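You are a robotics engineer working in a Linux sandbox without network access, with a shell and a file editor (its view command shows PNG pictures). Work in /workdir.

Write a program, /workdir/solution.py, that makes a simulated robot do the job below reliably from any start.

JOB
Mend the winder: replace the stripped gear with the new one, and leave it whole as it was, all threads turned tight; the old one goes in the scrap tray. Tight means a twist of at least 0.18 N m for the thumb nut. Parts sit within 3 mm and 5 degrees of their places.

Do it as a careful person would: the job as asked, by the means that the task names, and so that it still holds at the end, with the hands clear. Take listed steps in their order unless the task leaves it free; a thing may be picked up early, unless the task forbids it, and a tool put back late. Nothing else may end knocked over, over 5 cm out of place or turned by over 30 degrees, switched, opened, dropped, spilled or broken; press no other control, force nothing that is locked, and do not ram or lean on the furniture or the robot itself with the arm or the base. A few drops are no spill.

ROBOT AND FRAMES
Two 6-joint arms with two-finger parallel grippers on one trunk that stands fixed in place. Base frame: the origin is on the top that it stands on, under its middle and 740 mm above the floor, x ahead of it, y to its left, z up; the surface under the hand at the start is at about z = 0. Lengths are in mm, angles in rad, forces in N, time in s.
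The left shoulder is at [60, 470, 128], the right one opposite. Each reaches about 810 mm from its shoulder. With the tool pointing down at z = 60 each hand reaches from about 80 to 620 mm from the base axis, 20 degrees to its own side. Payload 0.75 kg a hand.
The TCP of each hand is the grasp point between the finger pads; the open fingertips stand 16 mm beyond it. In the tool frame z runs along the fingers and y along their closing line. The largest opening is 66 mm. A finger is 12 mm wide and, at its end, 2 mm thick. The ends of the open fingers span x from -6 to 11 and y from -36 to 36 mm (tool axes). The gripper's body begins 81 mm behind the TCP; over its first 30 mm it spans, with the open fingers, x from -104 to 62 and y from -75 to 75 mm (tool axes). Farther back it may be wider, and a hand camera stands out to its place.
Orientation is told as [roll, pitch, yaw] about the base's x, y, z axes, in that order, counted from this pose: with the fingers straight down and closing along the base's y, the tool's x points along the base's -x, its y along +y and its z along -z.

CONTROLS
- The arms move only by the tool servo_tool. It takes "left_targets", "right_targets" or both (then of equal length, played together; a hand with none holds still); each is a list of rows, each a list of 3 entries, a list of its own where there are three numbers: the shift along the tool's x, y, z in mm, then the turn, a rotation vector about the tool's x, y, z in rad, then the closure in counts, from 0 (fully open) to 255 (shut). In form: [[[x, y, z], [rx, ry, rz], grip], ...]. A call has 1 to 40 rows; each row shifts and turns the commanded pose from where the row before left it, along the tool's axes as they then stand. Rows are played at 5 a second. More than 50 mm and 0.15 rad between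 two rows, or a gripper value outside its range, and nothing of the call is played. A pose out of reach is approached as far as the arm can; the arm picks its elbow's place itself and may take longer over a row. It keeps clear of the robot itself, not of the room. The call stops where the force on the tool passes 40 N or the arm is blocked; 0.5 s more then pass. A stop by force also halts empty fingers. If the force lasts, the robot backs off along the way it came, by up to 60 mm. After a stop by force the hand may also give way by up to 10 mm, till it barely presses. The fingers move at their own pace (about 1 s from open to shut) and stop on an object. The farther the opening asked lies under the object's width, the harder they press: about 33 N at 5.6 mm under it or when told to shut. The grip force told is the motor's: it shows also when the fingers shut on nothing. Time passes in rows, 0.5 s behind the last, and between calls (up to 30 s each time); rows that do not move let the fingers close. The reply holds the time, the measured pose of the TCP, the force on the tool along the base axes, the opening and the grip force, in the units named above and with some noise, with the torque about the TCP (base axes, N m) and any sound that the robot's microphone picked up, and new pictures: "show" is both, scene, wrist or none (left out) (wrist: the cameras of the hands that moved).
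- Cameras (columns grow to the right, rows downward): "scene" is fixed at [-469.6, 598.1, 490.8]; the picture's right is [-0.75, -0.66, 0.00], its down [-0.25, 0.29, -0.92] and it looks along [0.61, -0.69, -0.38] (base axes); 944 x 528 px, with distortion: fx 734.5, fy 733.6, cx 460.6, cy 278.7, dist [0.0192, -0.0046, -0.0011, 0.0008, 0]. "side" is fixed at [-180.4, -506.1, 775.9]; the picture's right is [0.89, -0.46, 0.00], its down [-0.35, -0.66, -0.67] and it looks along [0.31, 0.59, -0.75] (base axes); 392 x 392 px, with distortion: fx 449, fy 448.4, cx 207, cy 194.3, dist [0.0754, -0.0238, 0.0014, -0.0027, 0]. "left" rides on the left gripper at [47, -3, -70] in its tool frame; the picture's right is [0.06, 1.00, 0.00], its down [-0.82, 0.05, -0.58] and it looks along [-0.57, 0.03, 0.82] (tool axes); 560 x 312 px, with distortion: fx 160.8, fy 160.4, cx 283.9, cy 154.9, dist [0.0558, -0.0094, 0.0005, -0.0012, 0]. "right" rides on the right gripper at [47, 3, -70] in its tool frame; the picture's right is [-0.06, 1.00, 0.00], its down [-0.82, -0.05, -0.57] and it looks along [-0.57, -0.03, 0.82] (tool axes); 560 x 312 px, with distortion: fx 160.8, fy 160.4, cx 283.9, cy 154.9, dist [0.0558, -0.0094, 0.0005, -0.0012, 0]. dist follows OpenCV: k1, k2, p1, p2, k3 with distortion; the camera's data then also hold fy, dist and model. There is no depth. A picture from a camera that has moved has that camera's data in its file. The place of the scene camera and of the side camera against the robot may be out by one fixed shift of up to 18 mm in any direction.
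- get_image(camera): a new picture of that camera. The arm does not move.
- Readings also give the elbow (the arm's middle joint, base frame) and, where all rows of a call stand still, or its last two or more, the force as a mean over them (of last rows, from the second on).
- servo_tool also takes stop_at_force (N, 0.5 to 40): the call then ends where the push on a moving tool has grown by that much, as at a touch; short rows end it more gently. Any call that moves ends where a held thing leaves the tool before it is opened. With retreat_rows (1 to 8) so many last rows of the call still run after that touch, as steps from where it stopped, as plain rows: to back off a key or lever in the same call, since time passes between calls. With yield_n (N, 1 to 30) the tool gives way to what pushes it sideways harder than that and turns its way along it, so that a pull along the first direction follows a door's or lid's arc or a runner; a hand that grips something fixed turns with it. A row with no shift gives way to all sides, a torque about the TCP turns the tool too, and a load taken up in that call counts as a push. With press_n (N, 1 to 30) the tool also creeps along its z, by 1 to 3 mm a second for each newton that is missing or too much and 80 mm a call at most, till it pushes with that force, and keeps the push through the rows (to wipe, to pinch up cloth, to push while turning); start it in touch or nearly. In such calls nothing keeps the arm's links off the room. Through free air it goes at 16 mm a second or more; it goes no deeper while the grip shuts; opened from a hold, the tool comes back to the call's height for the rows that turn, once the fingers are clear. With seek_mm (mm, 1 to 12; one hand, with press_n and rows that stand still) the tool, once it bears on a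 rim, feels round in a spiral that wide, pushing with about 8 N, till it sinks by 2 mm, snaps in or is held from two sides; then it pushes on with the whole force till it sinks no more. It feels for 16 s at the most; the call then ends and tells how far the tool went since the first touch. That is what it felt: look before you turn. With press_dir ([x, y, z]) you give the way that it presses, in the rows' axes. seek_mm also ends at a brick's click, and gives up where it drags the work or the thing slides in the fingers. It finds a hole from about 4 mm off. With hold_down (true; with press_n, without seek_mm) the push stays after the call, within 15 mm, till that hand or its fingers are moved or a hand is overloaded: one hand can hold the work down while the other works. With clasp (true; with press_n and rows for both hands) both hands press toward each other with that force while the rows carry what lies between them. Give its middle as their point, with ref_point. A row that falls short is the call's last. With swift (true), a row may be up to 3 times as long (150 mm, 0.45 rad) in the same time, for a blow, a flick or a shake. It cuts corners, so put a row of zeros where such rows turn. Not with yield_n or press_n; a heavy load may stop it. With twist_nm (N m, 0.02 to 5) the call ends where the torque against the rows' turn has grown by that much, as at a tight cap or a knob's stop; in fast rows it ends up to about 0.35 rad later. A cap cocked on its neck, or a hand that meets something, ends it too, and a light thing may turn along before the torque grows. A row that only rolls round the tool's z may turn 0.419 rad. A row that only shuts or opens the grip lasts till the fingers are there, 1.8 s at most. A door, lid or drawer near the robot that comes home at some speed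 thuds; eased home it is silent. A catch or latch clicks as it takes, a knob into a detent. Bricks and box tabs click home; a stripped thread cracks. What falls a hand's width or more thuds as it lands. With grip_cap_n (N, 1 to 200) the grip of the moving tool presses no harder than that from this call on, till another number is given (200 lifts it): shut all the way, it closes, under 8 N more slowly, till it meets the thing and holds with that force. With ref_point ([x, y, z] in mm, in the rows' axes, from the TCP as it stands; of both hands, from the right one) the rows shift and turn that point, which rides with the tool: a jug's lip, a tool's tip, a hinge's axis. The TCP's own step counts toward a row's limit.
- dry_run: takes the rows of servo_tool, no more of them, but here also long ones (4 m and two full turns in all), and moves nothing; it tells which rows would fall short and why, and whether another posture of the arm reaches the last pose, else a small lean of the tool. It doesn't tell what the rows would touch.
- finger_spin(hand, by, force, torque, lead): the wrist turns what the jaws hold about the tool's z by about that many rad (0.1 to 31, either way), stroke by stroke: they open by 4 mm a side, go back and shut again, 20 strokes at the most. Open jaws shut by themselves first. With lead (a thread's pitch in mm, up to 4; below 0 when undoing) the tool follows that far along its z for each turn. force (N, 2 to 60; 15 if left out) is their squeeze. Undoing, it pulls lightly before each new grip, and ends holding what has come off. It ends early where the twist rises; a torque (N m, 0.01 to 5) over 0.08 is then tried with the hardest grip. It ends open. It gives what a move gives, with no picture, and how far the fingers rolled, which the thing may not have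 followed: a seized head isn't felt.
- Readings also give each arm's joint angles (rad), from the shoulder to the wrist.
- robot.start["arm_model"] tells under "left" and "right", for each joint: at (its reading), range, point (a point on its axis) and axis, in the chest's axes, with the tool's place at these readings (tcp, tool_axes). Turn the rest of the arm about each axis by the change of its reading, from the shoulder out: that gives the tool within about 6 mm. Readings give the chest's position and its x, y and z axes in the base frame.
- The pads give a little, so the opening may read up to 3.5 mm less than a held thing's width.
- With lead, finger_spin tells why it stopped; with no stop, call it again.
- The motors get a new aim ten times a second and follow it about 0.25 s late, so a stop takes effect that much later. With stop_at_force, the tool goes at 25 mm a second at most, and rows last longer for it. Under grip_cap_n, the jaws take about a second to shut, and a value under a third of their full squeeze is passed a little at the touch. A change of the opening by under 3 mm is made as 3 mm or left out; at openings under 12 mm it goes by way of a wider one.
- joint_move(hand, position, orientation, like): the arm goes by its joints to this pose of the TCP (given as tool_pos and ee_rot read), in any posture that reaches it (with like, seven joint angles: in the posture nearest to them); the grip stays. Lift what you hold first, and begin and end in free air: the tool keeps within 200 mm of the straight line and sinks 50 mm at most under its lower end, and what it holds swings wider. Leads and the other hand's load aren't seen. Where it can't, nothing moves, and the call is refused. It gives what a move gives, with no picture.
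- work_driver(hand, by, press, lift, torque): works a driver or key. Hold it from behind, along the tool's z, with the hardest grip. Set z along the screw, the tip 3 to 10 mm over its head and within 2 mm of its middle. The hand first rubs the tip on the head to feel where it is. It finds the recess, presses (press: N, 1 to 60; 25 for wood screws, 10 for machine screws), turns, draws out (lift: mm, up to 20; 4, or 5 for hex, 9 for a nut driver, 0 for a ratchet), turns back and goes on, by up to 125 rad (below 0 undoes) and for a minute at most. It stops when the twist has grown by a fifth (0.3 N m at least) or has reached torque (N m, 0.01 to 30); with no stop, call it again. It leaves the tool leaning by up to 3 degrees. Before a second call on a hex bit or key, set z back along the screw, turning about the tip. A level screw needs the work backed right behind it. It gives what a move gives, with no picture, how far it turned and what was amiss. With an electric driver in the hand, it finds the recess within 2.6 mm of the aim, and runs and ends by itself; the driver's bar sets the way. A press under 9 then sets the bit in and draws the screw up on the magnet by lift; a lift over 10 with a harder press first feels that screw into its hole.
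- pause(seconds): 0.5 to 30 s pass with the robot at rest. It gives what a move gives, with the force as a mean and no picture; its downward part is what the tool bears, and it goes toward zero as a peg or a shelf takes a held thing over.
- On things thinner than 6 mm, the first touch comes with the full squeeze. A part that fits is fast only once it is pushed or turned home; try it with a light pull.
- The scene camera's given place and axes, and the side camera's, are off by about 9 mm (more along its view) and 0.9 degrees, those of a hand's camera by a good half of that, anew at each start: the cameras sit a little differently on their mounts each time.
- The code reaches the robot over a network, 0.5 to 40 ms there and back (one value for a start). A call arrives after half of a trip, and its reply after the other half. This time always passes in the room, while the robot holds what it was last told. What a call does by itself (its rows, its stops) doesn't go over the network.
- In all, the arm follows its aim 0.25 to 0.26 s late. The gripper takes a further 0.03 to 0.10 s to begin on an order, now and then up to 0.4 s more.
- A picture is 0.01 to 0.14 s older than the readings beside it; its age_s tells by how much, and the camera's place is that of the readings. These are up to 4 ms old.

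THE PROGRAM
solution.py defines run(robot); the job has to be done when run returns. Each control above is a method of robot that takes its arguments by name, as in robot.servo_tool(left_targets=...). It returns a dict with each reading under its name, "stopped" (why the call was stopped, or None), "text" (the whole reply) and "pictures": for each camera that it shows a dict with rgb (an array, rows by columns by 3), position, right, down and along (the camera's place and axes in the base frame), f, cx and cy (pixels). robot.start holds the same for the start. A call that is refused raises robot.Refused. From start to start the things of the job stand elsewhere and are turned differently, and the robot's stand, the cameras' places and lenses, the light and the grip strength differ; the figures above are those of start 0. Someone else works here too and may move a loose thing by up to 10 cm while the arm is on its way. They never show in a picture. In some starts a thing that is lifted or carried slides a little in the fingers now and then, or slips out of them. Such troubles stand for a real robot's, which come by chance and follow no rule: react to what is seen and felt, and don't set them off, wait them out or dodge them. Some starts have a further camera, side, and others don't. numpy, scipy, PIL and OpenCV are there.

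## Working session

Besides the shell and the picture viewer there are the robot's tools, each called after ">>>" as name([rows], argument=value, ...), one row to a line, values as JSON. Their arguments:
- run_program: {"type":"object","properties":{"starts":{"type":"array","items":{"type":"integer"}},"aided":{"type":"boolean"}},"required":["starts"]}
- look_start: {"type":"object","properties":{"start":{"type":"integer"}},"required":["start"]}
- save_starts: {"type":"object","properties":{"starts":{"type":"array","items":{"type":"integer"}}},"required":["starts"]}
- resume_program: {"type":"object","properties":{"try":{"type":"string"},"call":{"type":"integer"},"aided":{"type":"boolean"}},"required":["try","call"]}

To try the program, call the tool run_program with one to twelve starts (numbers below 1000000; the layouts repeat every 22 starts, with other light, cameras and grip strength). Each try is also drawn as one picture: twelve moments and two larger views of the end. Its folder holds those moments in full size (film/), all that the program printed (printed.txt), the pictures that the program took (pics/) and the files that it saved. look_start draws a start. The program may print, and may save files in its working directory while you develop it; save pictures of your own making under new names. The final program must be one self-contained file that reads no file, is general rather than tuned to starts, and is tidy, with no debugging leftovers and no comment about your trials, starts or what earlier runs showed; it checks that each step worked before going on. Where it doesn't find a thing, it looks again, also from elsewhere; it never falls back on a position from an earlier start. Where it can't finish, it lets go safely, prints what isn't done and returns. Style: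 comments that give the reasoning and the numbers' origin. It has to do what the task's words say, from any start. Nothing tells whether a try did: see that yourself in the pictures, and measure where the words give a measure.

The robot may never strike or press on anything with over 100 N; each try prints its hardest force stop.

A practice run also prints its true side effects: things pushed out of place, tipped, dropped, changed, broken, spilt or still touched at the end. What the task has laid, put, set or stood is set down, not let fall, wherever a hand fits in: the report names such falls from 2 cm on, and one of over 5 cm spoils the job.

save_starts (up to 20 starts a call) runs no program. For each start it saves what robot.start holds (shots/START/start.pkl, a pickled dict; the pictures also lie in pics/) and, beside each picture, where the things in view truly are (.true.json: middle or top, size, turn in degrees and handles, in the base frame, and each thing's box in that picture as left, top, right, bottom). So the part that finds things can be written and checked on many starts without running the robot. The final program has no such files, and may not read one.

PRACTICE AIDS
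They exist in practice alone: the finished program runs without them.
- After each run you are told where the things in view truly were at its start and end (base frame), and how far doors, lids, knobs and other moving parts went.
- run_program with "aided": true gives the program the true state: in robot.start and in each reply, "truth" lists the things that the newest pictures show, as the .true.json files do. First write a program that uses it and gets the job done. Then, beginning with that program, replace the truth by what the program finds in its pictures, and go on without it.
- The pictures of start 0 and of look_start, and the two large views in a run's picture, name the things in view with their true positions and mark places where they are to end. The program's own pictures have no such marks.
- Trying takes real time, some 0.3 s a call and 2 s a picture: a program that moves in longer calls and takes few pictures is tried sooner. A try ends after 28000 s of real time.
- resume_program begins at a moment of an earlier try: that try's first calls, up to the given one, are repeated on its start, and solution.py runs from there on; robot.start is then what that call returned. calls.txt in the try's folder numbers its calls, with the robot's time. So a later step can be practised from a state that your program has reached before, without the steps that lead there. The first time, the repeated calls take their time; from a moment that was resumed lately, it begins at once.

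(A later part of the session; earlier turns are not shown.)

```bash
cd /workdir; ls; wc -l src/*; cat tools/build.sh; cat src/0_head.py src/a_math.py src/b_shapes.py src/c_parts.py
```

```text
__pycache__
pics
runs
shots
solution.py
src
start0
tools
    9 src/0_head.py
  105 src/a_math.py
  184 src/b_shapes.py
  172 src/c_parts.py
  144 src/d_vision.py
  302 src/e_arm.py
  136 src/f_look.py
  135 src/g_scene.py
  135 src/h_plan.py
  248 src/i_job.py
  237 src/j_steps.py
 1807 total
#!/bin/sh
# build.sh [experiment]  -> solution.py
cd /workdir; cat src/*.py > solution.py
if [ -n "$1" ]; then cat tools/dev.py "$1" >> solution.py; fi
cp solution.py tools/sol.py; python3 -m py_compile solution.py
"""Replace the stripped gear of a yarn winder.

Cone, crank, thumb nut and cover come off and are laid aside, the old gear goes
into the scrap tray, and the new gear and the other parts go on in reverse order.

The arms are soft and their readings are off by degrees, so the hand cameras do
the measuring: each picture is matched against a model of the winder, which tells
where the hand truly is, and then against the part that is wanted or held.
"""
import itertools
from functools import partial

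import cv2
import numpy as np
from scipy.spatial.transform import Rotation

# ---------------------------------------------------------------- poses

DOWN = np.diag([-1.0, 1.0, -1.0])  # tool axes with the fingers straight down at yaw 0


def rotation(vector):
    return cv2.Rodrigues(np.array(vector, float))[0]


def rotvec(matrix):
    return Rotation.from_matrix(matrix).as_rotvec()


def pose(position=(0, 0, 0), axes=None):
    m = np.eye(4)
    m[:3, 3] = position
    if axes is not None:
        m[:3, :3] = axes
    return m


def inverse(m):
    return pose(-m[:3, :3].T @ m[:3, 3], m[:3, :3].T)


def apply(m, points):
    return np.asarray(points, float) @ m[:3, :3].T + m[:3, 3]


def twist(x):
    """The pose for a shift x[:3] and a turn x[3:]."""
    return pose(x[:3], rotation(x[3:]))


def untwist(m):
    return np.r_[m[:3, 3], rotvec(m[:3, :3])]


def upright(x, y, z, yaw=0.0):
    return pose((x, y, z), rotation((0, 0, yaw)))


def hand_at(x, y, z, yaw=0.0):
    return upright(x, y, z, yaw) @ pose(axes=DOWN)


def raised(m, dz):
    return pose((0, 0, dz)) @ m


def yaw_of(m):
    """Heading of a pose's y axis, which is the closing line of a hand."""
    return np.arctan2(-m[0, 1], m[1, 1])


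def tilt_of(m):
    return np.arccos(np.clip(m[2, 2], -1, 1))


def wrap(angle, period=2 * np.pi):
    return (angle + period / 2) % period - period / 2


def spread(*deviations):
    """A covariance from standard deviations."""
    return np.diag(np.hstack(deviations).astype(float) ** 2)


def carried(covariance, m):
    """From a pose's covariance in its own axes, that of pose @ m."""
    r = m[:3, :3].T
    change = np.block([[r, r @ np.cross(np.eye(3), m[:3, 3]).T], [np.zeros((3, 3)), r]])
    return change @ covariance @ change.T


def unit(v):
    return v / (np.linalg.norm(v, axis=-1, keepdims=True) + 1e-12)


def ramp(value, low, high):
    return np.clip((value - low) / (high - low), 0, 1)


def apart(a, b):
    """Distance between two poses as seen from above."""
    return np.hypot(*(a[:2, 3] - b[:2, 3]))


def alike(a, b, shift, turn):
    change = untwist(inverse(a) @ b)
    return np.linalg.norm(change[:3]) < shift and np.linalg.norm(change[3:]) < turn


def backed(hand, distance):
    """A hand's pose drawn back along its fingers."""
    return hand @ pose((0, 0, -distance))


# ---------------------------------------------------------------- solids
# A solid tells which of its edges can be seen from an eye point (as points,
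# tangents and the number of faces seen there), which lines of sight it blocks,
# and how far points are from it. Its cloud is a set of points on its surface.

SPACING = 14  # of a cloud; close enough that no rod fits through with the clearance kept


def _ray_ends(eye, points):
    """Lines of sight, and the share of each that ends just short of its point."""
    d = points - eye
    d = np.where(np.abs(d) < 1e-9, 1e-9, d)
    return d, 1 - 0.8 / np.linalg.norm(d, axis=1)


def _outside(excess):
    """Signed distance, from how far a point lies beyond each pair of faces."""
    return np.linalg.norm(np.maximum(excess, 0), axis=-1) + np.minimum(excess.max(-1), 0)


def _spaced(low, high):
    return np.linspace(low, high, int((high - low) / SPACING) + 2)


class Hull:
    """The convex solid normals . p <= offsets. It only ever blocks the view."""

    colour = None

    def __init__(self, normals, offsets):
        scale = np.linalg.norm(normals, axis=1)
        self.normals = np.array(normals) / scale[:, None]
        self.offsets = np.array(offsets) / scale

    def edges(self, eye):
        return []

    def blocks(self, eye, points, margin):
        d, end = _ray_ends(eye, points)
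        slope = d @ self.normals.T
        slope = np.where(np.abs(slope) < 1e-9, 1e-9, slope)
        t = (self.offsets + margin - self.normals @ eye) / slope
        enter = np.where(slope < 0, t, 0).max(1)
        return enter < np.minimum(np.where(slope > 0, t, 1).min(1), end)


class Box(Hull):
    def __init__(self, x, y, z, colour=None):
        self.lo, self.hi = np.array([x, y, z], float).T
        self.colour, self.top = colour, self.hi[2]
        super().__init__(np.vstack([np.eye(3), -np.eye(3)]), np.r_[self.hi, -self.lo])

    def edges(self, eye):
        found = []
        for a in range(3):
            b, c = (a + 1) % 3, (a + 2) % 3
            n = int(np.clip((self.hi[a] - self.lo[a]) / 4, 1, 40))
            for sb, sc in ((0, 0), (0, 1), (1, 0), (1, 1)):
                p = np.zeros((n, 3))
                p[:, a] = np.linspace(self.lo[a], self.hi[a], n + 2)[1:-1]
                p[:, b], p[:, c] = (self.lo, self.hi)[sb][b], (self.lo, self.hi)[sc][c]
                faces = sum((eye[k] - p[0, k]) * (2 * s - 1) > 0 for k, s in ((b, sb), (c, sc)))
                if faces:
                    found.append((p, np.tile(np.eye(3)[a], (n, 1)), np.full(n, faces)))
        return found

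    def moved(self, shift):
        return Box(*np.c_[self.lo + shift, self.hi + shift], self.colour)

    def distance(self, points):
        return _outside(np.maximum(self.lo - points, points - self.hi))

    def cloud(self):
        grid = np.stack(np.meshgrid(*map(_spaced, self.lo, self.hi)), -1).reshape(-1, 3)
        return grid[self.distance(grid) > -0.01]


class Round:
    """A cylinder or cone along z, of radius r[0] at z[0] and r[1] at z[1]."""

    def __init__(self, r, z, colour=None, at=(0, 0), rims=(True, True), sides=True):
        self.r, self.z = np.broadcast_to(np.array(r, float), 2), np.array(z, float)
        self.centre = np.array([at[0], at[1], 0.0])
        self.colour, self.top, self.rims, self.sides = colour, z[1], rims, sides
        self.flare = (self.r[1] - self.r[0]) / (self.z[1] - self.z[0])

    def edges(self, eye):
        found = []
        for r, z, sign, drawn in zip(self.r, self.z, (-1, 1), self.rims):
            if drawn:
                out, along = ring(int(np.clip(3 * r, 14, 48)))
                p = self.centre + r * out + [0, 0, z]
                faces = (((eye - p) * (out - [0, 0, self.flare])).sum(1) > 0) + int((eye[2] - z) * sign > 0)
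                found.append((p[faces > 0], along[faces > 0], faces[faces > 0]))
        e = eye - self.centre
        cos = (self.r[0] + self.flare * (e[2] - self.z[0])) / (np.hypot(e[0], e[1]) + 1e-9)
        n = int(np.clip((self.z[1] - self.z[0]) / 3, 0, 14))
        if self.sides and abs(cos) < 0.9 and n:
            for sign in (-1, 1):
                a = np.arctan2(e[1], e[0]) + sign * np.arccos(cos)
                ends = self.centre + np.c_[self.r * np.cos(a), self.r * np.sin(a), self.z]
                p = np.linspace(ends[0], ends[1], n + 2)[1:-1]
                found.append((p, np.tile(unit(ends[1] - ends[0]), (n, 1)), np.ones(n)))
        return found

    def blocks(self, eye, points, margin):
        d, end = _ray_ends(eye, points)
        t = (self.z[:, None] + [[-margin], [margin]] - eye[2]) / d[:, 2]
        t0, t1 = np.maximum(t.min(0), 0), np.minimum(t.max(0), end)
        e = (eye - self.centre)[:2]
        r0, dr = self.r[0] + margin + self.flare * (eye[2] - self.z[0]), self.flare * d[:, 2]
        a, b, c = (d[:, :2] ** 2).sum(1) - dr ** 2, d[:, :2] @ e - r0 * dr, e @ e - r0 ** 2
        t = np.array([t0, t1, np.clip(-b / np.where(np.abs(a) < 1e-9, 1e-9, a), t0, t1)])
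        return (t0 < t1) & ((a * t * t + 2 * b * t + c).min(0) < 0)

    def moved(self, shift):
        return Round(self.r, self.z + shift[2], self.colour, self.centre[:2] + shift[:2])

    def distance(self, points):
        p = points - self.centre
        radial = np.hypot(p[..., 0], p[..., 1]) - np.interp(p[..., 2], self.z, self.r)
        return _outside(np.stack([radial, np.abs(p[..., 2] - self.z.mean()) - np.ptp(self.z) / 2], -1))

    def cloud(self):
        return np.vstack([self.centre + np.interp(z, self.z, self.r) * ring(12)[0] + [0, 0, z]
                          for z in _spaced(*self.z)])


class Teeth(Round):
    """The disc of a gear with 20 teeth of module 2.5, and a gap on its x axis."""

    PITCH = 2 * np.pi / 20

    def __init__(self, z, colour):
        super().__init__(24.5, z, colour)  # about half of the ring of teeth is filled

    def edges(self, eye):
        z = self.z[int(eye[2] > self.z.mean())]
        out, along = ring(40)
        points, tangents = [22 * out[::2]], [along[::2]]
        for side in (-1, 1):
            for r, half_width, taper in ((23.8, 2.15, 0.15), (26, 1.5, 0.4)):
                points.append(r * out[1::2] + side * half_width * along[1::2])
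                tangents.append(unit(out[1::2] - side * taper * along[1::2]))
        return [(np.vstack(points) + [0, 0, z], np.vstack(tangents), np.ones(100))]


class Mouth(Round):
    """The rim of a hole in a face that looks up."""

    def __init__(self, r, z, at=(0, 0)):
        super().__init__(r, (z - 0.1, z), at=at, rims=(False, True), sides=False)

    def edges(self, eye):
        return [(p, t, np.ones(len(p))) for p, t, _ in super().edges(eye) if eye[2] > self.z[1]]


def ring(n):
    """Outward and tangent directions at n points round the z axis."""
    a = np.arange(n) * 2 * np.pi / n
    return np.c_[np.cos(a), np.sin(a), 0 * a], np.c_[-np.sin(a), np.cos(a), 0 * a]


def hidden(camera, points, bodies, margin):
    """Which points lie behind one of the bodies, each given as (solids, pose)."""
    mask = np.zeros(len(points), bool)
    for solids, where in bodies:
        back = inverse(where)
        eye, local = apply(back, camera[:3, 3]), apply(back, points)
        for solid in solids:
            mask |= solid.blocks(eye, local, margin)
    return mask


def clearance(points, bodies):
    """The distance from each point to the nearest of the bodies."""
    nearest = np.full(points.shape[:-1], np.inf)
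    for solids, where in bodies:
        local = apply(inverse(where), points)
        for solid in solids:
            nearest = np.minimum(nearest, solid.distance(local))
    return nearest


# ---------------------------------------------------------------- the things
# Sizes are in mm, measured in the hand camera's pictures. The world frame stands
# on the table under the winder's stud, with y towards the crank.

DRIVE_AT, SPINDLE_AT, GUIDE_AT = (0, 60), (0, -45), (28.5, -108)
PLATE_TOP, STUD_TOP, DRIVE_TOP, SPINDLE_TOP = 16, 68, 76, 70
TRAY_FLOOR = 4
THREAD_PITCH = 1.25


class Thing:
    """Something on the table. `pose` is None while its place is not known.

    `solids` is what the camera sees, `bulk` what the hand must keep away from.
    The first solid has the colour by which the thing is looked for. `rests` are
    the ways it can lie on a level floor, and it looks alike after a turn by `period`.
    """

    def __init__(self, name, solids, bulk=None, period=2 * np.pi):
        self.name, self.solids, self.period = name, solids, period
        self.bulk = bulk or [solid for solid in solids if solid.colour]
        self.colour = solids[0].colour
        self.cloud = np.vstack([solid.cloud() for solid in solids if solid.colour])
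        self.middle = np.vstack([solid.cloud() for solid in solids if solid.colour == self.colour]).mean(0)
        self.radius = np.linalg.norm(self.cloud - self.middle, axis=1).max()
        self.rests = [np.eye(4)]
        self.pose = self.last_seen = None
        self.landmark = False  # whether it is known well enough to tell where a camera is

    def lying(self, turn):
        """Its pose on the floor when turned by this rotation vector."""
        axes = rotation(turn)
        return pose((0, 0, -(self.cloud @ axes.T)[:, 2].min()), axes)


class Part(Thing):
    """A part of the winder. Its frame lies at its foot, on the axis by which it is fitted.

    Its foot is free of the shafts above the height `free`, and its bore meets them at
    `entry`. It is gripped where it is `width` thick, the fingertips `tips` above its foot.
    """

    def __init__(self, name, solids, home, free, width, tips, period=2 * np.pi):
        super().__init__(name, solids, period=period)
        self.home, self.width, self.tips = home, width, tips
        self.free = self.entry = free
        self.opening, self.offset = width + 16, 2  # the middle of the pads is 2 mm off the TCP
        self.hub_top = max(solid.top for solid in solids if isinstance(solid, Round) and not solid.centre.any())
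        self.grip_yaws = np.radians(np.arange(-180, 180, 15))

    def grips(self):
        """Poses of the hand in the part's frame."""
        return [hand_at(0, 0, self.tips + 16, yaw) @ pose((-self.offset, 0, 0)) for yaw in self.grip_yaws]

    def on_shaft(self, where):
        return apart(where, self.home) < 4 and where[2, 3] < self.entry + 2 and tilt_of(where) < 0.2


def make_frame():
    """The winder without its loose parts: plate, shafts, stud and yarn guide."""
    plate = Box((-57.5, 57.5), (-124.5, 124.5), (0, 14.5), "wood")  # its outline lies under a chamfer
    axles = [Round(6.85, (27, DRIVE_TOP), at=DRIVE_AT, rims=(False, True)),
             Round(6.85, (27, SPINDLE_TOP), at=SPINDLE_AT, rims=(False, True)),
             Round(4, (27, 57), rims=(False, False)), Round(3, (57, STUD_TOP), rims=(False, True))]
    gears = [Round(36, (PLATE_TOP, 27), at=DRIVE_AT), Round(21, (PLATE_TOP, 27), at=SPINDLE_AT)]
    guide = Round(8, (PLATE_TOP, 142), at=GUIDE_AT)  # as thick as the eye on its top
    board = Box((-57.5, 57.5), (-124.5, 124.5), (0, PLATE_TOP))
    return Thing("winder", [plate] + axles, [board, guide] + axles + gears)


def make_cone():
    solids = [Round((18, 15), (15.3, 78.2), "white", rims=(True, False)), Round((15, 13), (78.2, 81), "white"),
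              Round(27.1, (13, 15.3), "white"), Round(13.3, (0, 13), "white")]
    cone = Part("yarn cone", solids, upright(*SPINDLE_AT, 58), SPINDLE_TOP, 31.5, 54, period=0)
    cone.opening = 52
    return cone


def make_crank():
    solids = [Round(11.9, (0, 19.3), "black"), Box((-7, 7), (0, 51), (11, 16.2), "black"),
              Round(9.2, (16.2, 47), "wood", at=(0, 43))]
    crank = Part("crank", solids, upright(*DRIVE_AT, 64), DRIVE_TOP, 23.8, 4.5)
    crank.grip_yaws = np.radians([-105, -90, -75, 75, 90, 105])  # across its arm
    crank.rests = [crank.lying((-0.28, 0, 0))]  # it cannot stand on its hub, but leans on its arm
    return crank


def make_nut():
    solids = [Round(13.2, (0, 11.8), "yellow"), Mouth(3.4, 11.8)]
    nut = Part("thumb nut", solids, upright(0, 0, 58.4), STUD_TOP, 26.4, 3.5, period=0)
    nut.opening, nut.offset = 40, 0  # it has to lie on the axis of the wrist
    return nut


def make_cover():
    solids = [Box((-43.95, 43.95), (-74, 104), (0, 27.2), "teal"), Round(13.3, (27.2, 42.1), "teal"),
              Mouth(4.2, 42.1), Mouth(8.3, 27.2, DRIVE_AT), Mouth(8.3, 27.2, SPINDLE_AT)]
    cover = Part("cover", solids, upright(0, 0, 16.3), DRIVE_TOP, 26.6, 30.5)
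    cover.entry = DRIVE_TOP - 23  # it is hollow up to its lid
    return cover


def make_gear(name, colour):
    solids = [Teeth((0, 9), colour), Round(11, (9, 21.5), colour), Mouth(4.2, 21.5)]
    return Part(name, solids, upright(0, 0, 18), STUD_TOP, 22, 12.5, period=Teeth.PITCH)


def make_tray():
    walls = [Box((s * 48.5 - 1.5, s * 48.5 + 1.5), (-60, 60), (0, 22)) for s in (-1, 1)]
    walls += [Box((-50, 50), (s * 58.5 - 1.5, s * 58.5 + 1.5), (0, 22)) for s in (-1, 1)]
    floor = Box((-50, 50), (-60, 60), (0, TRAY_FLOOR))
    return Thing("scrap tray", [Box((-49, 49), (-59, 59), (0, 22), "red")], walls + [floor], np.pi)


def make_leaflet():
    """An A3 sheet on a stand, known by its picture of the winder. Its x runs up the sheet."""
    solids = [Box((24, 76), (-145, -40), (0.1, 0.2), "teal"), Box((16, 85), (-175, -27), (0, 0.1), "wood"),
              Box((0, 297), (-210, 210), (-2, 0))]
    leaflet = Thing("leaflet", solids, [Box((0, 297), (-210, 210), (-110, 0))])
    leaflet.rests = [pose(axes=rotation((0, -np.radians(62), 0)))]
    return leaflet


def robot_bodies(base):
    """The trunk with its leaning pole, and the feet of the arms; `base` is the base frame's pose."""
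    feet = [Round(55, (0, 50)), Round(45, (50, 120))]
    for y in (-470, 470):
        feet += [Round(105, (0, 20), at=(60, y)), Round(65, (20, 180), at=(60, y))]
    pole = pose((0, 0, 100), rotation((0, -0.38, 0)))
    return [(feet, base), ([Round(25, (0, 500))], base @ pole)]


def finger_solids(width):
    """The fingers and their knuckles in the tool frame, at this opening."""
    solids = []
    for s in (-1, 1):
        inner, far = ([0, -s, -0.1], -width / 2 - 1.6), ([-1, 0, 0.363], 6.7)
        finger = [inner, far, ([0, s, 0.44], width / 2 + 8.9), ([1, 0, 0.197], 12.2), ([0, 0, 1], 16)]
        knuckle = [inner, far, ([1, 0, 0], 16), ([0, 0, 1], -18)]
        solids += [Hull(*zip(*finger)), Hull(*zip(*knuckle))]
    return solids


def finger_edges(width):
    """The fingers' edges as the hand camera sees them: points and tangents in the tool frame."""
    points, tangents = [], []
    for s in (-1, 1):
        half = s * width / 2
        for tip, way, lengths in (((9, half + 1.87 * s, 16), (0.197, 0.44 * s, -1), np.linspace(2, 34, 12)),
                                  ((-0.9, half, 16), (-0.363, 0.1 * s, -1), np.linspace(2, 50, 14)),
                                  ((0, half, 16), (1, 0, 0), np.linspace(1, 6, 3))):
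            points.append(tip + np.outer(lengths, way))
            tangents.append(np.tile(way, (len(lengths), 1)))
    return np.vstack(points), np.vstack(tangents)


def finger_cloud(width):
    """Points on the fingers in the tool frame. They widen from the tip as in finger_edges."""
    points = []
    for up in (0, 6, 14, 24, 36, 50, 65, 81):
        inner, outer = width / 2 + 0.1 * up, width / 2 + min(2 + 0.44 * up, 33)
        for x in np.linspace(min(-6, -0.9 - 0.363 * up), 9 + 0.197 * up, 2 + up // 20):
            points += [(x, s * y, 16 - up) for s in (-1, 1) for y in (inner, outer)]
    return np.array(points)


# The gripper's body as the robot's description gives it, and the camera that stands out from it.
HAND_CLOUD = np.vstack([Box((-104, 62), (-75, 75), (-111, -81)).cloud(),
                        Box((35, 68), (-22, 22), (-81, -60)).cloud(),
                        Round(50, (-200, -125)).cloud()])
```

```bash
cd /workdir; cat src/d_vision.py
```

```text
# ---------------------------------------------------------------- pictures


class Shot:
    """One picture with its lens. `camera` is the camera's pose in the world."""

    def __init__(self, picture):
        self.image = picture["rgb"].astype(np.float32)
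        self.size = np.array(self.image.shape[1::-1])
        self.focal = np.array([picture["f"], picture.get("fy", picture["f"])], float)
        self.centre = np.array([picture["cx"], picture["cy"]], float)
        self.dist = np.array(picture.get("dist", np.zeros(5)), float)
        axes = np.stack([picture["right"], picture["down"], picture["along"]], 1)
        self.told = pose(picture["position"], Rotation.from_matrix(axes).as_matrix())
        self.camera = self.told

    def project(self, points):
        """Pixels of points in the camera's frame; far outside for those out of view."""
        z = points[..., 2]
        x, y = points[..., 0] / np.maximum(z, 1e-3), points[..., 1] / np.maximum(z, 1e-3)
        r = np.minimum(x * x + y * y, 5.0)
        k1, k2, p1, p2, k3 = self.dist
        g = 1 + r * (k1 + r * (k2 + r * k3))
        bent = np.stack([x * g + 2 * p1 * x * y + p2 * (r + 2 * x * x),
                         y * g + p1 * (r + 2 * y * y) + 2 * p2 * x * y], -1)
        return np.where((z > 5)[..., None], np.clip(bent * self.focal + self.centre, -1e4, 1e4), -1e4)

    def pixels(self, points):
        return self.project(apply(inverse(self.camera), points))

    def rays(self):
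        """The direction in the world of each pixel's line of sight."""
        uv = np.stack(np.meshgrid(*map(np.arange, self.size)), -1).astype(float)
        flat = cv2.undistortPoints(((uv - self.centre) / self.focal).reshape(-1, 1, 2), np.eye(3), self.dist)
        return unit(np.dstack([flat.reshape(uv.shape), np.ones(uv.shape[:2])])) @ self.camera[:3, :3].T

    def on_plane(self, rays, height):
        """Where lines of sight come down to this height."""
        eye = self.camera[:3, 3]
        return eye + rays * ((height - eye[2]) / np.minimum(rays[..., 2:], -1e-3))

    def inside(self, uv, border=3):
        return ((uv > border) & (uv < self.size - 1 - border)).all(-1)

    def shows(self, points, blockers):
        return self.inside(self.pixels(points)) & ~hidden(self.camera, points, blockers, 0)

    def sample(self, uv, layer=None):
        layer = self.image if layer is None else layer
        uv = np.asarray(uv, np.float32)
        flat = uv.reshape(-1, 2)
        flat = np.vstack([flat, np.zeros((-len(flat) % 512 + 512, 2), np.float32)]).reshape(-1, 512, 2)
        values = cv2.remap(layer, flat, None, cv2.INTER_LINEAR, borderMode=cv2.BORDER_REPLICATE)
        return values.reshape((-1,) + layer.shape[2:])[:uv.size // 2].reshape(uv.shape[:-1] + layer.shape[2:])

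    def normals(self, seen_from, points, tangents):
        """Pixels of edge points and the directions across the edges there."""
        uv = self.project(apply(seen_from, points))
        along = unit(self.project(apply(seen_from, points + 0.1 * tangents)) - uv)
        return uv, np.c_[-along[:, 1], along[:, 0]]

    def find_edges(self, uv, across, reach):
        """Offset and strength of the best colour step within `reach` pixels of each point."""
        s = np.arange(-reach - 1, reach + 1.01, 0.25)
        line = uv[:, None] + s[None, :, None] * across[:, None]
        along = np.c_[-across[:, 1], across[:, 0]][:, None]
        profile = sum(self.sample(line + k * along) for k in (-0.8, 0, 0.8)) / 3
        step = np.linalg.norm(profile[:, 5:] - profile[:, :-5], axis=2)
        s = (s[5:] + s[:-5]) / 2
        peak = (step[:, 1:-1] >= step[:, :-2]) & (step[:, 1:-1] > step[:, 2:])
        merit = np.sqrt(step[:, 1:-1]) * peak * np.exp(-0.5 * (s[1:-1] / reach) ** 2)
        i, k = merit.argmax(1) + 1, np.arange(len(uv))
        a, b, c = step[k, i - 1], step[k, i], step[k, i + 1]
        offset = s[i] + 0.25 * np.clip(0.5 * (a - c) / np.minimum(a - 2 * b + c, -1e-6), -1, 1)
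        return offset, b * (merit.max(1) > 0)


def outline(shot, bodies, blockers):
    """The edges of the bodies that show in the shot: world points, tangents, weights."""
    points, tangents, faces = [np.zeros((0, 3))], [np.zeros((0, 3))], [[]]
    for solids, where in bodies:
        eye = apply(inverse(where), shot.camera[:3, 3])
        for solid in solids:
            for p, t, f in solid.edges(eye):
                points.append(apply(where, p))
                tangents.append(t @ where[:3, :3].T)
                faces.append(f)
    points, tangents, faces = np.vstack(points), np.vstack(tangents), np.concatenate(faces)
    keep = shot.inside(shot.pixels(points))
    keep[keep] = ~(hidden(shot.camera, points[keep], bodies, -0.1)
                   | hidden(shot.camera, points[keep], blockers, 1.5))
    # A crease between two faces of one colour is fainter than a silhouette.
    return points[keep], tangents[keep], np.where(faces[keep] == 1, 1.0, 0.3)


class Fit:
    """A pose found in a picture, its covariance, and the share of the outline that matched."""

    def __init__(self, where, covariance, match, count):
        self.pose, self.covariance, self.match, self.count = where, covariance, match, count


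def align(shot, edges_at, start, prior, covariance, reaches):
    """Move a pose until its outline lies on the picture's edges.

    edges_at(pose) gives the outline in the world. The pose is held near `prior`
    by `covariance`, which is told in the pose's own axes.
    """
    where, stiffness = start, np.linalg.inv(covariance)
    information, to_camera = stiffness, inverse(shot.camera)
    match, count = 0.0, 0
    for reach in reaches:
        points, tangents, weights = edges_at(where)
        if len(points) < 6:
            return Fit(prior, covariance, 0.0, 0)
        uv, across = shot.normals(to_camera, points, tangents)
        offset, strength = shot.find_edges(uv, across, reach)
        goal, local = uv + offset[:, None] * across, apply(inverse(where), points)
        trust = weights * np.clip((strength - 4) / 20, 0, 1)  # grain makes steps of about 4 grey levels
        for _ in range(3):
            def miss(m):
                return ((shot.project(apply(to_camera @ m, local)) - goal) * across).sum(1)
            r = miss(where)
            slope = np.stack([(miss(where @ twist(d)) - r) / d.sum()
                              for d in np.diag([1e-2] * 3 + [1e-4] * 3)], 1)
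            # Neighbouring points err alike, so each counts as good to only 0.6 pixel.
            w = trust / (1 + (r / (0.4 * reach)) ** 2) ** 2 / 0.6 ** 2
            information = stiffness + slope.T @ (slope * w[:, None])
            pull = slope.T @ (w * r) + stiffness @ untwist(inverse(prior) @ where)
            where = where @ twist(-np.linalg.solve(information, pull))
        count = len(points)
        match = (weights * (strength > 6) * (np.abs(miss(where)) < 0.8)).sum() / weights.sum()
    return Fit(where, np.linalg.inv(information), match, count)


def align_thing(shot, thing, start, covariance, blockers, reaches=(4, 2.5, 1.5, 1.5)):
    """Align a thing's outline. Teeth look alike, so a gear is tried at three turns."""
    turns = (0, -thing.period / 3, thing.period / 3) if thing.period == Teeth.PITCH else (0,)
    fits = [align(shot, lambda where: outline(shot, [(thing.solids, where)], blockers),
                  start @ upright(0, 0, 0, turn), start @ upright(0, 0, 0, turn), covariance, reaches)
            for turn in turns]
    return max(fits, key=lambda fit: fit.match)
```

```bash
cd /workdir; cat src/e_arm.py src/f_look.py
```

```text
# ---------------------------------------------------------------- arms

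LEVERS = np.array([1, 1, 1, 100, 100, 100.0])  # makes turns comparable with shifts, in mm
STILL = [[0, 0, 0], [0, 0, 0]]


class Mishap(Exception):
    """Something did not go as planned; the step can be tried again."""


class Failure(Exception):
    """The job cannot be finished."""


class Chain:
    """Kinematics of one arm in the base frame, from the robot's own arm model."""

    JOINTS = [0, 1, 3, 4, 5, 6]  # the third joint of the model is a dummy

    def __init__(self, start, side):
        model = start["arm_model"][side]
        chest = pose(start["chest position"], np.array(start["chest axes"]).T)
        self.at = np.array(model["at"])[self.JOINTS]
        self.limits = np.array(model["range"])[self.JOINTS]
        self.axes = unit(np.array(model["axis"])[self.JOINTS]) @ chest[:3, :3].T
        self.points = apply(chest, np.array(model["point"])[self.JOINTS])
        axes = Rotation.from_matrix(np.array(model["tool_axes"]).T).as_matrix()
        self.tool = chest @ pose(model["tcp"], axes)
        self.shoulder = self.points[1]
        self.roll_sign = -np.sign(self.axes[0, 2])  # the hand's yaw is this times (last - first joint)

    def forward(self, q):
        """The tool's pose and its Jacobian (shift and turn per joint, base axes)."""
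        m, axes, points = np.eye(4), [], []
        for axis, point, angle in zip(self.axes, self.points, q - self.at):
            axes.append(m[:3, :3] @ axis)
            points.append(apply(m, point))
            r = rotation(axis * angle)
            m = m @ pose(point - r @ point, r)
        tool, axes = m @ self.tool, np.array(axes)
        return tool, np.vstack([np.cross(axes, tool[:3, 3] - np.array(points)).T, axes.T])

    def solve(self, goal, q):
        """Joint angles near q that give the pose, or None."""
        for _ in range(25):
            tool, jacobian = self.forward(q)
            error = np.r_[goal[:3, 3] - tool[:3, 3], rotvec(goal[:3, :3] @ tool[:3, :3].T)]
            if np.abs(error * LEVERS).max() < 0.01:
                return q
            step = np.linalg.lstsq(jacobian, error, rcond=None)[0]
            q = q + step * min(1.0, 0.4 / np.abs(step).max())
        return None

    def usual(self, goal):
        """A first guess for a pose: the arm turned towards it, the elbow up."""
        x, y = goal[:2, 3] - self.shoulder[:2]
        swing = -self.roll_sign * np.arctan2(y, x)
        return np.array([swing, 0.4, 1.5, 0, 1.3, wrap(swing + self.roll_sign * yaw_of(goal))])


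class Arm:
    """One arm, moved in the world frame by where its fingers truly are.

    The motors' readings are off by a few degrees. A Kalman filter, fed by every
    picture of the winder, keeps these errors in `state`: joint offsets, sag of
    shoulder and elbow, the base's place in the world, the fingers' place on the
    wrist, and a small rest that holds only nearby.
    """

    OFFSETS, SAG, BASE, TOOL, REST = slice(0, 6), slice(6, 8), slice(8, 11), slice(11, 17), slice(17, 23)
    REST_SPREAD = spread([0.5] * 3, [0.002] * 3)
    JERK = np.array([1.0, 1.5, 1.5, 1.2, 1.2, 1.5]) / 1000  # scatter of where each joint stops, rad

    def __init__(self, robot, side):
        self.robot, self.side = robot, side
        self.chain = Chain(robot.start, side)
        self.base = np.eye(4)  # first guess of the base frame's pose in the world
        self.state = np.zeros(23)
        self.doubt = spread([0.015, 0.02, 0.02, 0.05, 0.04, 0.05], [0.02] * 2, [30, 30, 0.1],
                            [0.8] * 3, [0.004] * 3, [0.5] * 3, [0.002] * 3)
        # Friction holds a joint this far from its aim after a move down or up; refined as it moves.
        self.band = np.array([[-4, 4], [-24, 5], [-12, 8], [-3, 3], [-7, 7], [-6, 5]]) / 1000
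        self.grip, self.sounds = 0, []
        self.held = self.grasp = None  # the part in the fingers, and its pose in the tool frame
        self.read(robot.start)
        self.aim, self.fixed_at = self.reading, self.q
        self.lens = Shot(robot.start["pictures"][side])
        self.mount, _ = find_mount(self.lens, inverse(self.reading) @ self.lens.told, self.width)

    def read(self, reply):
        side = self.side
        self.reply = reply
        turn = Rotation.from_euler("xyz", reply[side + "_ee_rot"]).as_matrix()
        self.reading = pose(reply[side + "_tool_pos"], turn @ DOWN)
        joints = np.array(reply[side + "_joint angles"])[Chain.JOINTS]
        solved = self.chain.solve(self.reading, joints)  # the pose is told more finely than the joints
        self.q = joints if solved is None else solved
        self.width = reply[side + "_gripper_width"]
        self.force = np.array(reply[side + "_ft_force"])
        self.torque = np.array(reply[side + "_ft_torque"])
        if reply.get("heard"):
            self.sounds.append(reply["heard"])

    def picture(self):
        """The hand camera's picture: that of the last move if it brought one."""
        pictures = self.reply.pop("pictures", None) or self.robot.get_image(camera=self.side)["pictures"]
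        return Shot(pictures[self.side])

    # ------------------------------------------------------------ where the hand is

    def _bend(self, q, state):
        """True less read joint angles. Sag grows with the hand's lever about the joint."""
        bend = state[self.OFFSETS].copy()
        bend[1:3] += state[self.SAG] * self.chain.forward(q)[1][2, 1:3] / 400
        return bend

    def ends(self, state):
        """The base frame in the world, and the fingers in the wrist's tool frame."""
        x, y, yaw = state[self.BASE]
        return upright(x, y, 0, yaw) @ self.base, twist(state[self.TOOL] + state[self.REST])

    def hand(self, q=None, state=None):
        q, state = self.q if q is None else q, self.state if state is None else state
        base, tool = self.ends(state)
        return base @ self.chain.forward(q + self._bend(q, state))[0] @ tool

    def load(self):
        """The pose of the held part."""
        return self.hand() @ self.grasp

    def joints_for(self, goal, near=None):
        """The readings at which the hand truly has this pose, or None."""
        base, tool = self.ends(self.state)
        goal = inverse(base) @ goal @ inverse(tool)
        q = self.chain.solve(goal, self.chain.usual(goal) if near is None else near + self._bend(near, self.state))
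        if q is None:
            return None
        q = q - self._bend(q - self._bend(q, self.state), self.state)
        return q if near is not None else np.r_[q[:5], wrap(q[5])]

    def reaches(self, goal, elbow=0.65):
        """Whether the pose is within the joints' ranges with the elbow still bent this much."""
        q = self.joints_for(goal)
        low, high = self.chain.limits.T
        return q is not None and q[2] > elbow and bool(((q > low + 0.05) & (q < high - 0.05)).all())

    def predict(self):
        """The camera's pose, its covariance, and its change with the state (camera axes)."""
        moved = untwist(inverse(self.hand(self.fixed_at)) @ self.hand()) * LEVERS
        keep = np.ones(23)
        keep[self.REST] = np.exp(-np.linalg.norm(moved) / 150 - 0.03)
        self.state, self.fixed_at = self.state * keep, self.q
        self.doubt = self.doubt * np.outer(keep, keep)
        self.doubt[self.REST, self.REST] += (1 - keep[-1] ** 2) * self.REST_SPREAD
        camera = self.hand() @ self.mount
        slope = np.stack([untwist(inverse(camera) @ self.hand(state=self.state + d) @ self.mount) / 1e-5
                          for d in 1e-5 * np.eye(23)], 1)
        return camera, slope @ self.doubt @ slope.T, slope

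    def correct(self, shift, before, after, slope):
        """Take in that the camera's pose moved by `shift` and its covariance shrank."""
        gain = self.doubt @ slope.T @ np.linalg.inv(before)
        self.state = self.state + gain @ shift
        self.doubt = self.doubt - gain @ (before - after) @ gain.T

    # ------------------------------------------------------------ moving

    def holds(self):
        """The pads give by up to 3.5 mm, and a part may sit off their middle."""
        return self.held is not None and self.width > self.held.width - 7

    def send(self, steps, show=False, may_stop=False, **options):
        """Play rows of shift and turn. Tells whether they all ran."""
        for first in range(0, len(steps), 40):
            rows = [step + [self.grip] for step in steps[first:first + 40]]
            last = first + 40 >= len(steps)
            self.read(self.robot.servo_tool(**{self.side + "_targets": rows}, **options,
                                            show="wrist" if show and last else "none"))
            stopped = self.reply["stopped"]
            if stopped:
                self.aim = self.reading  # as the robot has it after any stop
            if self.held and not self.holds():
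                raise Mishap(f"the {self.held.name} slipped out of the fingers")
            if stopped and not may_stop:
                raise Mishap(stopped)
            if stopped:
                return False
        return True

    def sync(self):
        """Make the robot aim at where the hand is, so that the aim is known. For free air only."""
        self.read(self.robot.joint_move(hand=self.side, position=self.reply[self.side + "_tool_pos"],
                                        orientation=self.reply[self.side + "_ee_rot"],
                                        like=self.reply[self.side + "_joint angles"]))
        self.aim = self.reading

    def play(self, aims, rest=1, **options):
        """Aim the motors at these joint angles, one set a row, then wait for `rest` rows."""
        steps = []
        for q in aims:
            goal = self.chain.forward(q)[0]
            change = untwist(inverse(self.aim) @ goal)
            parts = int(max(np.linalg.norm(change[:3]) / 48, np.linalg.norm(change[3:]) / 0.148)) + 1
            for left in range(parts, 0, -1):
                step = untwist(inverse(self.aim) @ goal) / left
                steps.append([step[:3].tolist(), step[3:].tolist()])
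                self.aim = self.aim @ twist(step)
        return self.send(steps + [STILL] * rest, **options)

    def line(self, start, goal, step):
        """Poses along a straight line, easing in and out, turning the way that the wrist allows."""
        ends = [self.joints_for(m) for m in (start, goal)]
        if any(q is None for q in ends):
            raise Mishap("a pose is out of reach")
        allowed = self.chain.roll_sign * ((ends[1] - ends[0]) @ [-1, 0, 0, 0, 0, 1])
        swing = allowed + wrap(yaw_of(goal) - yaw_of(start) - allowed)
        shift = goal[:3, 3] - start[:3, 3]
        lean = rotvec(start[:3, :3].T @ rotation((0, 0, -swing)) @ goal[:3, :3])
        n = int(max(np.linalg.norm(shift) / step, np.hypot(swing, np.linalg.norm(lean)) / 0.12)) + 1
        pace = np.minimum(1, 0.5 + 0.5 * np.minimum(np.arange(n + 1), np.arange(n + 1)[::-1]))
        return [pose(start[:3, 3] + shift * f, rotation((0, 0, swing * f)) @ start[:3, :3] @ rotation(lean * f))
                for f in np.cumsum(pace)[int(n == 1):] / pace.sum()]

    def follow(self, track, learn=True, **options):
        """Run the joints along the track, each aimed ahead by what its friction holds back."""
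        steps = np.diff(track, axis=0)
        way = np.sign(steps) * (np.abs(steps) * len(steps) > 0.001)
        middle, half = self.band.mean(1), np.diff(self.band, axis=1)[:, 0] / 2
        aims = np.vstack([track[0] + middle + 0.7 * half * way[0], track[1:] + middle + half * way])
        done = self.play(aims, **options)
        if done and learn:
            for j in np.flatnonzero(way[-1]):
                side = int(way[-1, j] > 0)
                miss = np.clip(track[-1, j] - self.q[j], -0.015, 0.015)
                self.band[j, side] += 0.5 * miss
                self.band[j, 1 - side] += 0.15 * miss
                self.band[j] = np.sort(self.band[j])
        return done

    def move(self, *goals, step=30, **options):
        """Go through the poses in straight lines, `step` mm a row."""
        here, track = self.hand(), [self.q]
        for goal in goals:
            for between in self.line(here, goal, step):
                track.append(self.joints_for(between, track[-1]))
                if track[-1] is None:
                    raise Mishap("a pose is out of reach")
            here = goal
        return self.follow(np.array(track), **options)

    def settle(self, goal, within, tip=(0, 0, 0), tries=5):
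        """Nudge the hand until the point `tip` (tool frame) is where `goal` has it.

        `within` bounds the miss sideways, in height and in angle. Small misses are
        left to the light joints, as the shoulder jerks by millimetres when it starts.
        Returns the last miss as a share of these bounds.
        """
        scale = np.repeat(within, (2, 1, 3))

        def miss(q):
            hand = self.hand(q)
            return np.r_[apply(goal, tip) - apply(hand, tip), rotvec(goal[:3, :3] @ hand[:3, :3].T)] / scale

        for left in range(tries, -1, -1):
            error = miss(self.q)
            worst = max(np.hypot(*error[:2]), abs(error[2]), np.linalg.norm(error[3:]))
            if worst < 1 or not left:
                return worst
            slope = np.stack([(error - miss(self.q + d)) / 1e-4 for d in 1e-4 * np.eye(6)], 1)
            choices = []
            for use in map(np.array, itertools.product((True, False), repeat=6)):
                if use.any():
                    change = np.zeros(6)
                    change[use] = np.linalg.lstsq(slope[:, use], error, rcond=None)[0]
                    scatter = ((slope * self.JERK)[:, use] ** 2).sum()
                    choices.append((((error - slope @ change) ** 2).sum() + scatter, change))
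            self.follow(np.array([self.q, self.q + min(choices, key=lambda c: c[0])[1]]), rest=0)

    def relax(self):
        """Stop pressing: aim each joint at the middle of its friction."""
        self.play([self.q + self.band.mean(1)], rest=0)

    def roll(self, angle, step=0.3, **options):
        """Turn the last joint alone; counter-clockwise from above if the angle is positive."""
        rows = int(abs(angle) / step) + 1
        self.aim = self.aim @ upright(0, 0, 0, -angle)
        return self.send([[[0, 0, 0], [0, 0, -angle / rows]]] * rows, **options)

    def press(self, depth):
        """Aim deeper along the fingers; the soft arm turns each mm into about 1.5 N."""
        self.aim = backed(self.aim, -depth)
        self.send([[[0, 0, depth], [0, 0, 0]]])

    def open(self, width):
        """Set the opening in mm; the fingers go there with the next move."""
        self.grip = int(np.clip(round(255 * (1 - width / 66)), 0, 255))

    def move_fingers(self, width, **options):
        self.open(width)
        self.send([STILL], **options)


# ---------------------------------------------------------------- finding things


def find_mount(shot, nominal, width):
    """The camera's true place on the hand, from the outline of the fingers."""
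    back = inverse(nominal)
    points, tangents = finger_edges(width)
    points, tangents = apply(back, points), tangents @ back[:3, :3].T
    shot.camera = np.eye(4)
    grey = np.log(cv2.GaussianBlur(shot.image.mean(2), (0, 0), 1.5) + 10)
    across = shot.normals(np.eye(4), points, tangents)[1]
    a = np.arange(-11, 11.1, 1.0)
    shifts = np.stack(np.meshgrid(a, a, 2 * a), -1).reshape(-1, 3)
    uv = shot.project(points + shifts[:, None])
    contrast = np.minimum(np.abs(shot.sample(uv + 2 * across, grey) - shot.sample(uv - 2 * across, grey)), 0.6)
    fit = align(shot, lambda m: (apply(m, points), tangents, np.ones(len(points))),
                pose(shifts[contrast.sum(1).argmax()]), np.eye(4), spread([4, 4, 7], [0.006] * 3), (4, 3, 2, 1.5))
    return nominal @ inverse(fit.pose), fit.match


def colour_layers(image, table):
    """How much each pixel has of each colour, from 0 to 1.

    Colours are told by their log ratio to the grey table nearby, which takes out
    the light and the camera's cast. `table` marks pixels that may well show it.
    """
    logs = np.log(cv2.GaussianBlur(image, (0, 0), 0.6) + 8)
    grey = np.median(logs[table], axis=0)
    for tolerance in (0.3, 0.12, 0.08):
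        off = logs - grey
        plain = table & (np.abs(off.mean(2)) < tolerance) & (np.ptp(off, axis=2) < 0.08)
        weight = plain.astype(np.float32)[..., None] + 1e-4
        sums = cv2.blur(cv2.blur(np.dstack([np.where(plain[..., None], logs, grey) * weight, weight]), (71, 71)), (71, 71))
        grey = sums[..., :3] / sums[..., 3:]
    r, g, b = np.moveaxis(logs - grey, 2, 0)
    light, vivid = (r + g + b) / 3, ramp(np.abs(r - g) + np.abs(g - b), 0.25, 0.4)
    red = ramp(r - g, 0.5, 0.7)
    yellow = ramp(g - b, 0.6, 0.8) * (1 - red)
    cream = ramp(r - b, 0.05, 0.11) * ramp(light, -0.35, -0.2)
    return {"red": red, "yellow": yellow, "teal": ramp(g - r, 0.12, 0.3) * ramp(b - r, 0.1, 0.25),
            "wood": ramp(r - b, 0.25, 0.45) * (1 - red) * (1 - yellow),
            "black": ramp(-light, 0.45, 0.7) * (1 - vivid),
            "white": np.maximum(ramp(light, 0.05, 0.13), cream) * (1 - vivid)}


class View:
    """A shot prepared for finding things by the colour and shape of their patch.

    `covers` are bodies whose pixels tell nothing; `others` are the remaining known ones.
    """

    def __init__(self, shot, covers, others):
        self.shot, self.covers, self.others = shot, covers, others
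        self.rays = shot.rays()
        self.ground = shot.on_plane(self.rays, 0)
        self.open = (np.linalg.norm(self.ground - shot.camera[:3, 3], axis=2) < 900) & ~self.behind(covers)
        table = self.open & ~self.behind(others)
        self.layers = colour_layers(shot.image, table if table.sum() > 500 else np.ones_like(table))

    def behind(self, bodies):
        """The pixels that show these bodies, with a margin for their doubtful place."""
        coarse = self.ground[1::3, 1::3]
        mask = hidden(self.shot.camera, coarse.reshape(-1, 3), bodies, 3).reshape(coarse.shape[:2])
        return cv2.resize(mask.astype(np.float32), tuple(map(int, self.shot.size))) > 0

    def share_seen(self, thing, where):
        return self.shot.shows(apply(where, thing.cloud), self.covers).mean()

    def overlap(self, thing, direction, distance, usable):
        """A function of the thing's pose: intersection over union of its patches with the picture's."""
        window = usable & (self.rays @ direction > np.cos(np.arctan(1.5 * thing.radius / distance)))
        stride = int(np.sqrt(window.sum() / 1500)) + 1
        window[np.arange(len(window)) % stride > 0] = False
        window[:, np.arange(window.shape[1]) % stride > 0] = False
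        ends = self.shot.camera[:3, 3] + 2000 * self.rays[window]
        solids = [solid for solid in thing.solids if solid.colour]
        shown = {solid.colour: self.layers[solid.colour][window] for solid in solids}

        def score(where):
            back = inverse(where)
            eye, local = apply(back, self.shot.camera[:3, 3]), apply(back, ends)
            top = np.full(len(ends), -1)
            for k in np.argsort([solid.top for solid in solids]):
                top[solids[k].blocks(eye, local, 0)] = k
            colours = np.array([solid.colour for solid in solids] + [""])[top]
            both = sum(layer[colours == colour].sum() for colour, layer in shown.items())
            return both / ((top >= 0).sum() + shown[thing.colour][top < 0].sum() + 1e-6)
        return score

    def guesses(self, thing, usable, floors):
        """For each patch of the thing's colour and about its size: its overlap and poses to begin from."""
        patches = (self.layers[thing.colour] * usable > 0.5).astype(np.uint8)
        patches = cv2.morphologyEx(patches, cv2.MORPH_CLOSE, np.ones((3, 3), np.uint8))
        count, labels, stats, _ = cv2.connectedComponentsWithStats(patches)
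        yaws = np.arange(0, 2 * np.pi, np.pi / 12)
        for label in 1 + np.argsort(-stats[1:count, cv2.CC_STAT_AREA])[:8]:
            direction = unit(self.rays[labels == label].mean(0))
            distance = np.linalg.norm(self.shot.on_plane(direction, 0) - self.shot.camera[:3, 3])
            if stats[label, cv2.CC_STAT_AREA] < 0.15 * (self.shot.focal[0] * thing.radius / distance) ** 2:
                continue
            starts = []
            for rest in thing.rests:
                middle = apply(rest, thing.middle)
                spins = yaws if thing.period > Teeth.PITCH or 0.1 < tilt_of(rest) < 3 else [0]
                for floor, point in floors(lambda height: self.shot.on_plane(direction, height + middle[2])):
                    starts += [(upright(*point[:2], floor, yaw), pose((*-middle[:2], 0)) @ rest) for yaw in spins]
            if starts:
                yield self.overlap(thing, direction, distance, usable), starts

    def find(self, thing, floors):
        """Poses at which the thing may lie, the best first, each with its overlap."""
        colours = {solid.colour for solid in thing.solids if solid.colour}
        alike = [([s for s in solids if s.colour in colours], where) for solids, where in self.others]
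        found = []
        for score, starts in self.guesses(thing, self.open & ~self.behind(alike), floors):
            starts.sort(key=lambda start: -score(start[0] @ start[1]))
            if score(starts[0][0] @ starts[0][1]) > 0.25:
                found += [climb(score, *start, thing.radius) for start in starts[:3]]
        found = [(value, where) for value, where in found if self.share_seen(thing, where) > 0.4]
        return sorted(found, key=lambda pair: -pair[0])


def climb(score, place, rest, radius):
    """Shift and turn a place on the floor while the score of place @ rest grows."""
    best = score(place @ rest)
    for step in radius * np.array([0.2, 0.1, 0.05, 0.025]):
        moves = [upright(s * step * x, s * step * y, 0, s * step * turn / radius)
                 for x, y, turn in np.eye(3) for s in (-1, 1)]
        for _ in range(8):
            values = [score(place @ move @ rest) for move in moves]
            if max(values) <= best + 1e-4:
                break
            best, place = max(values), place @ moves[np.argmax(values)]
    return best, place @ rest
```

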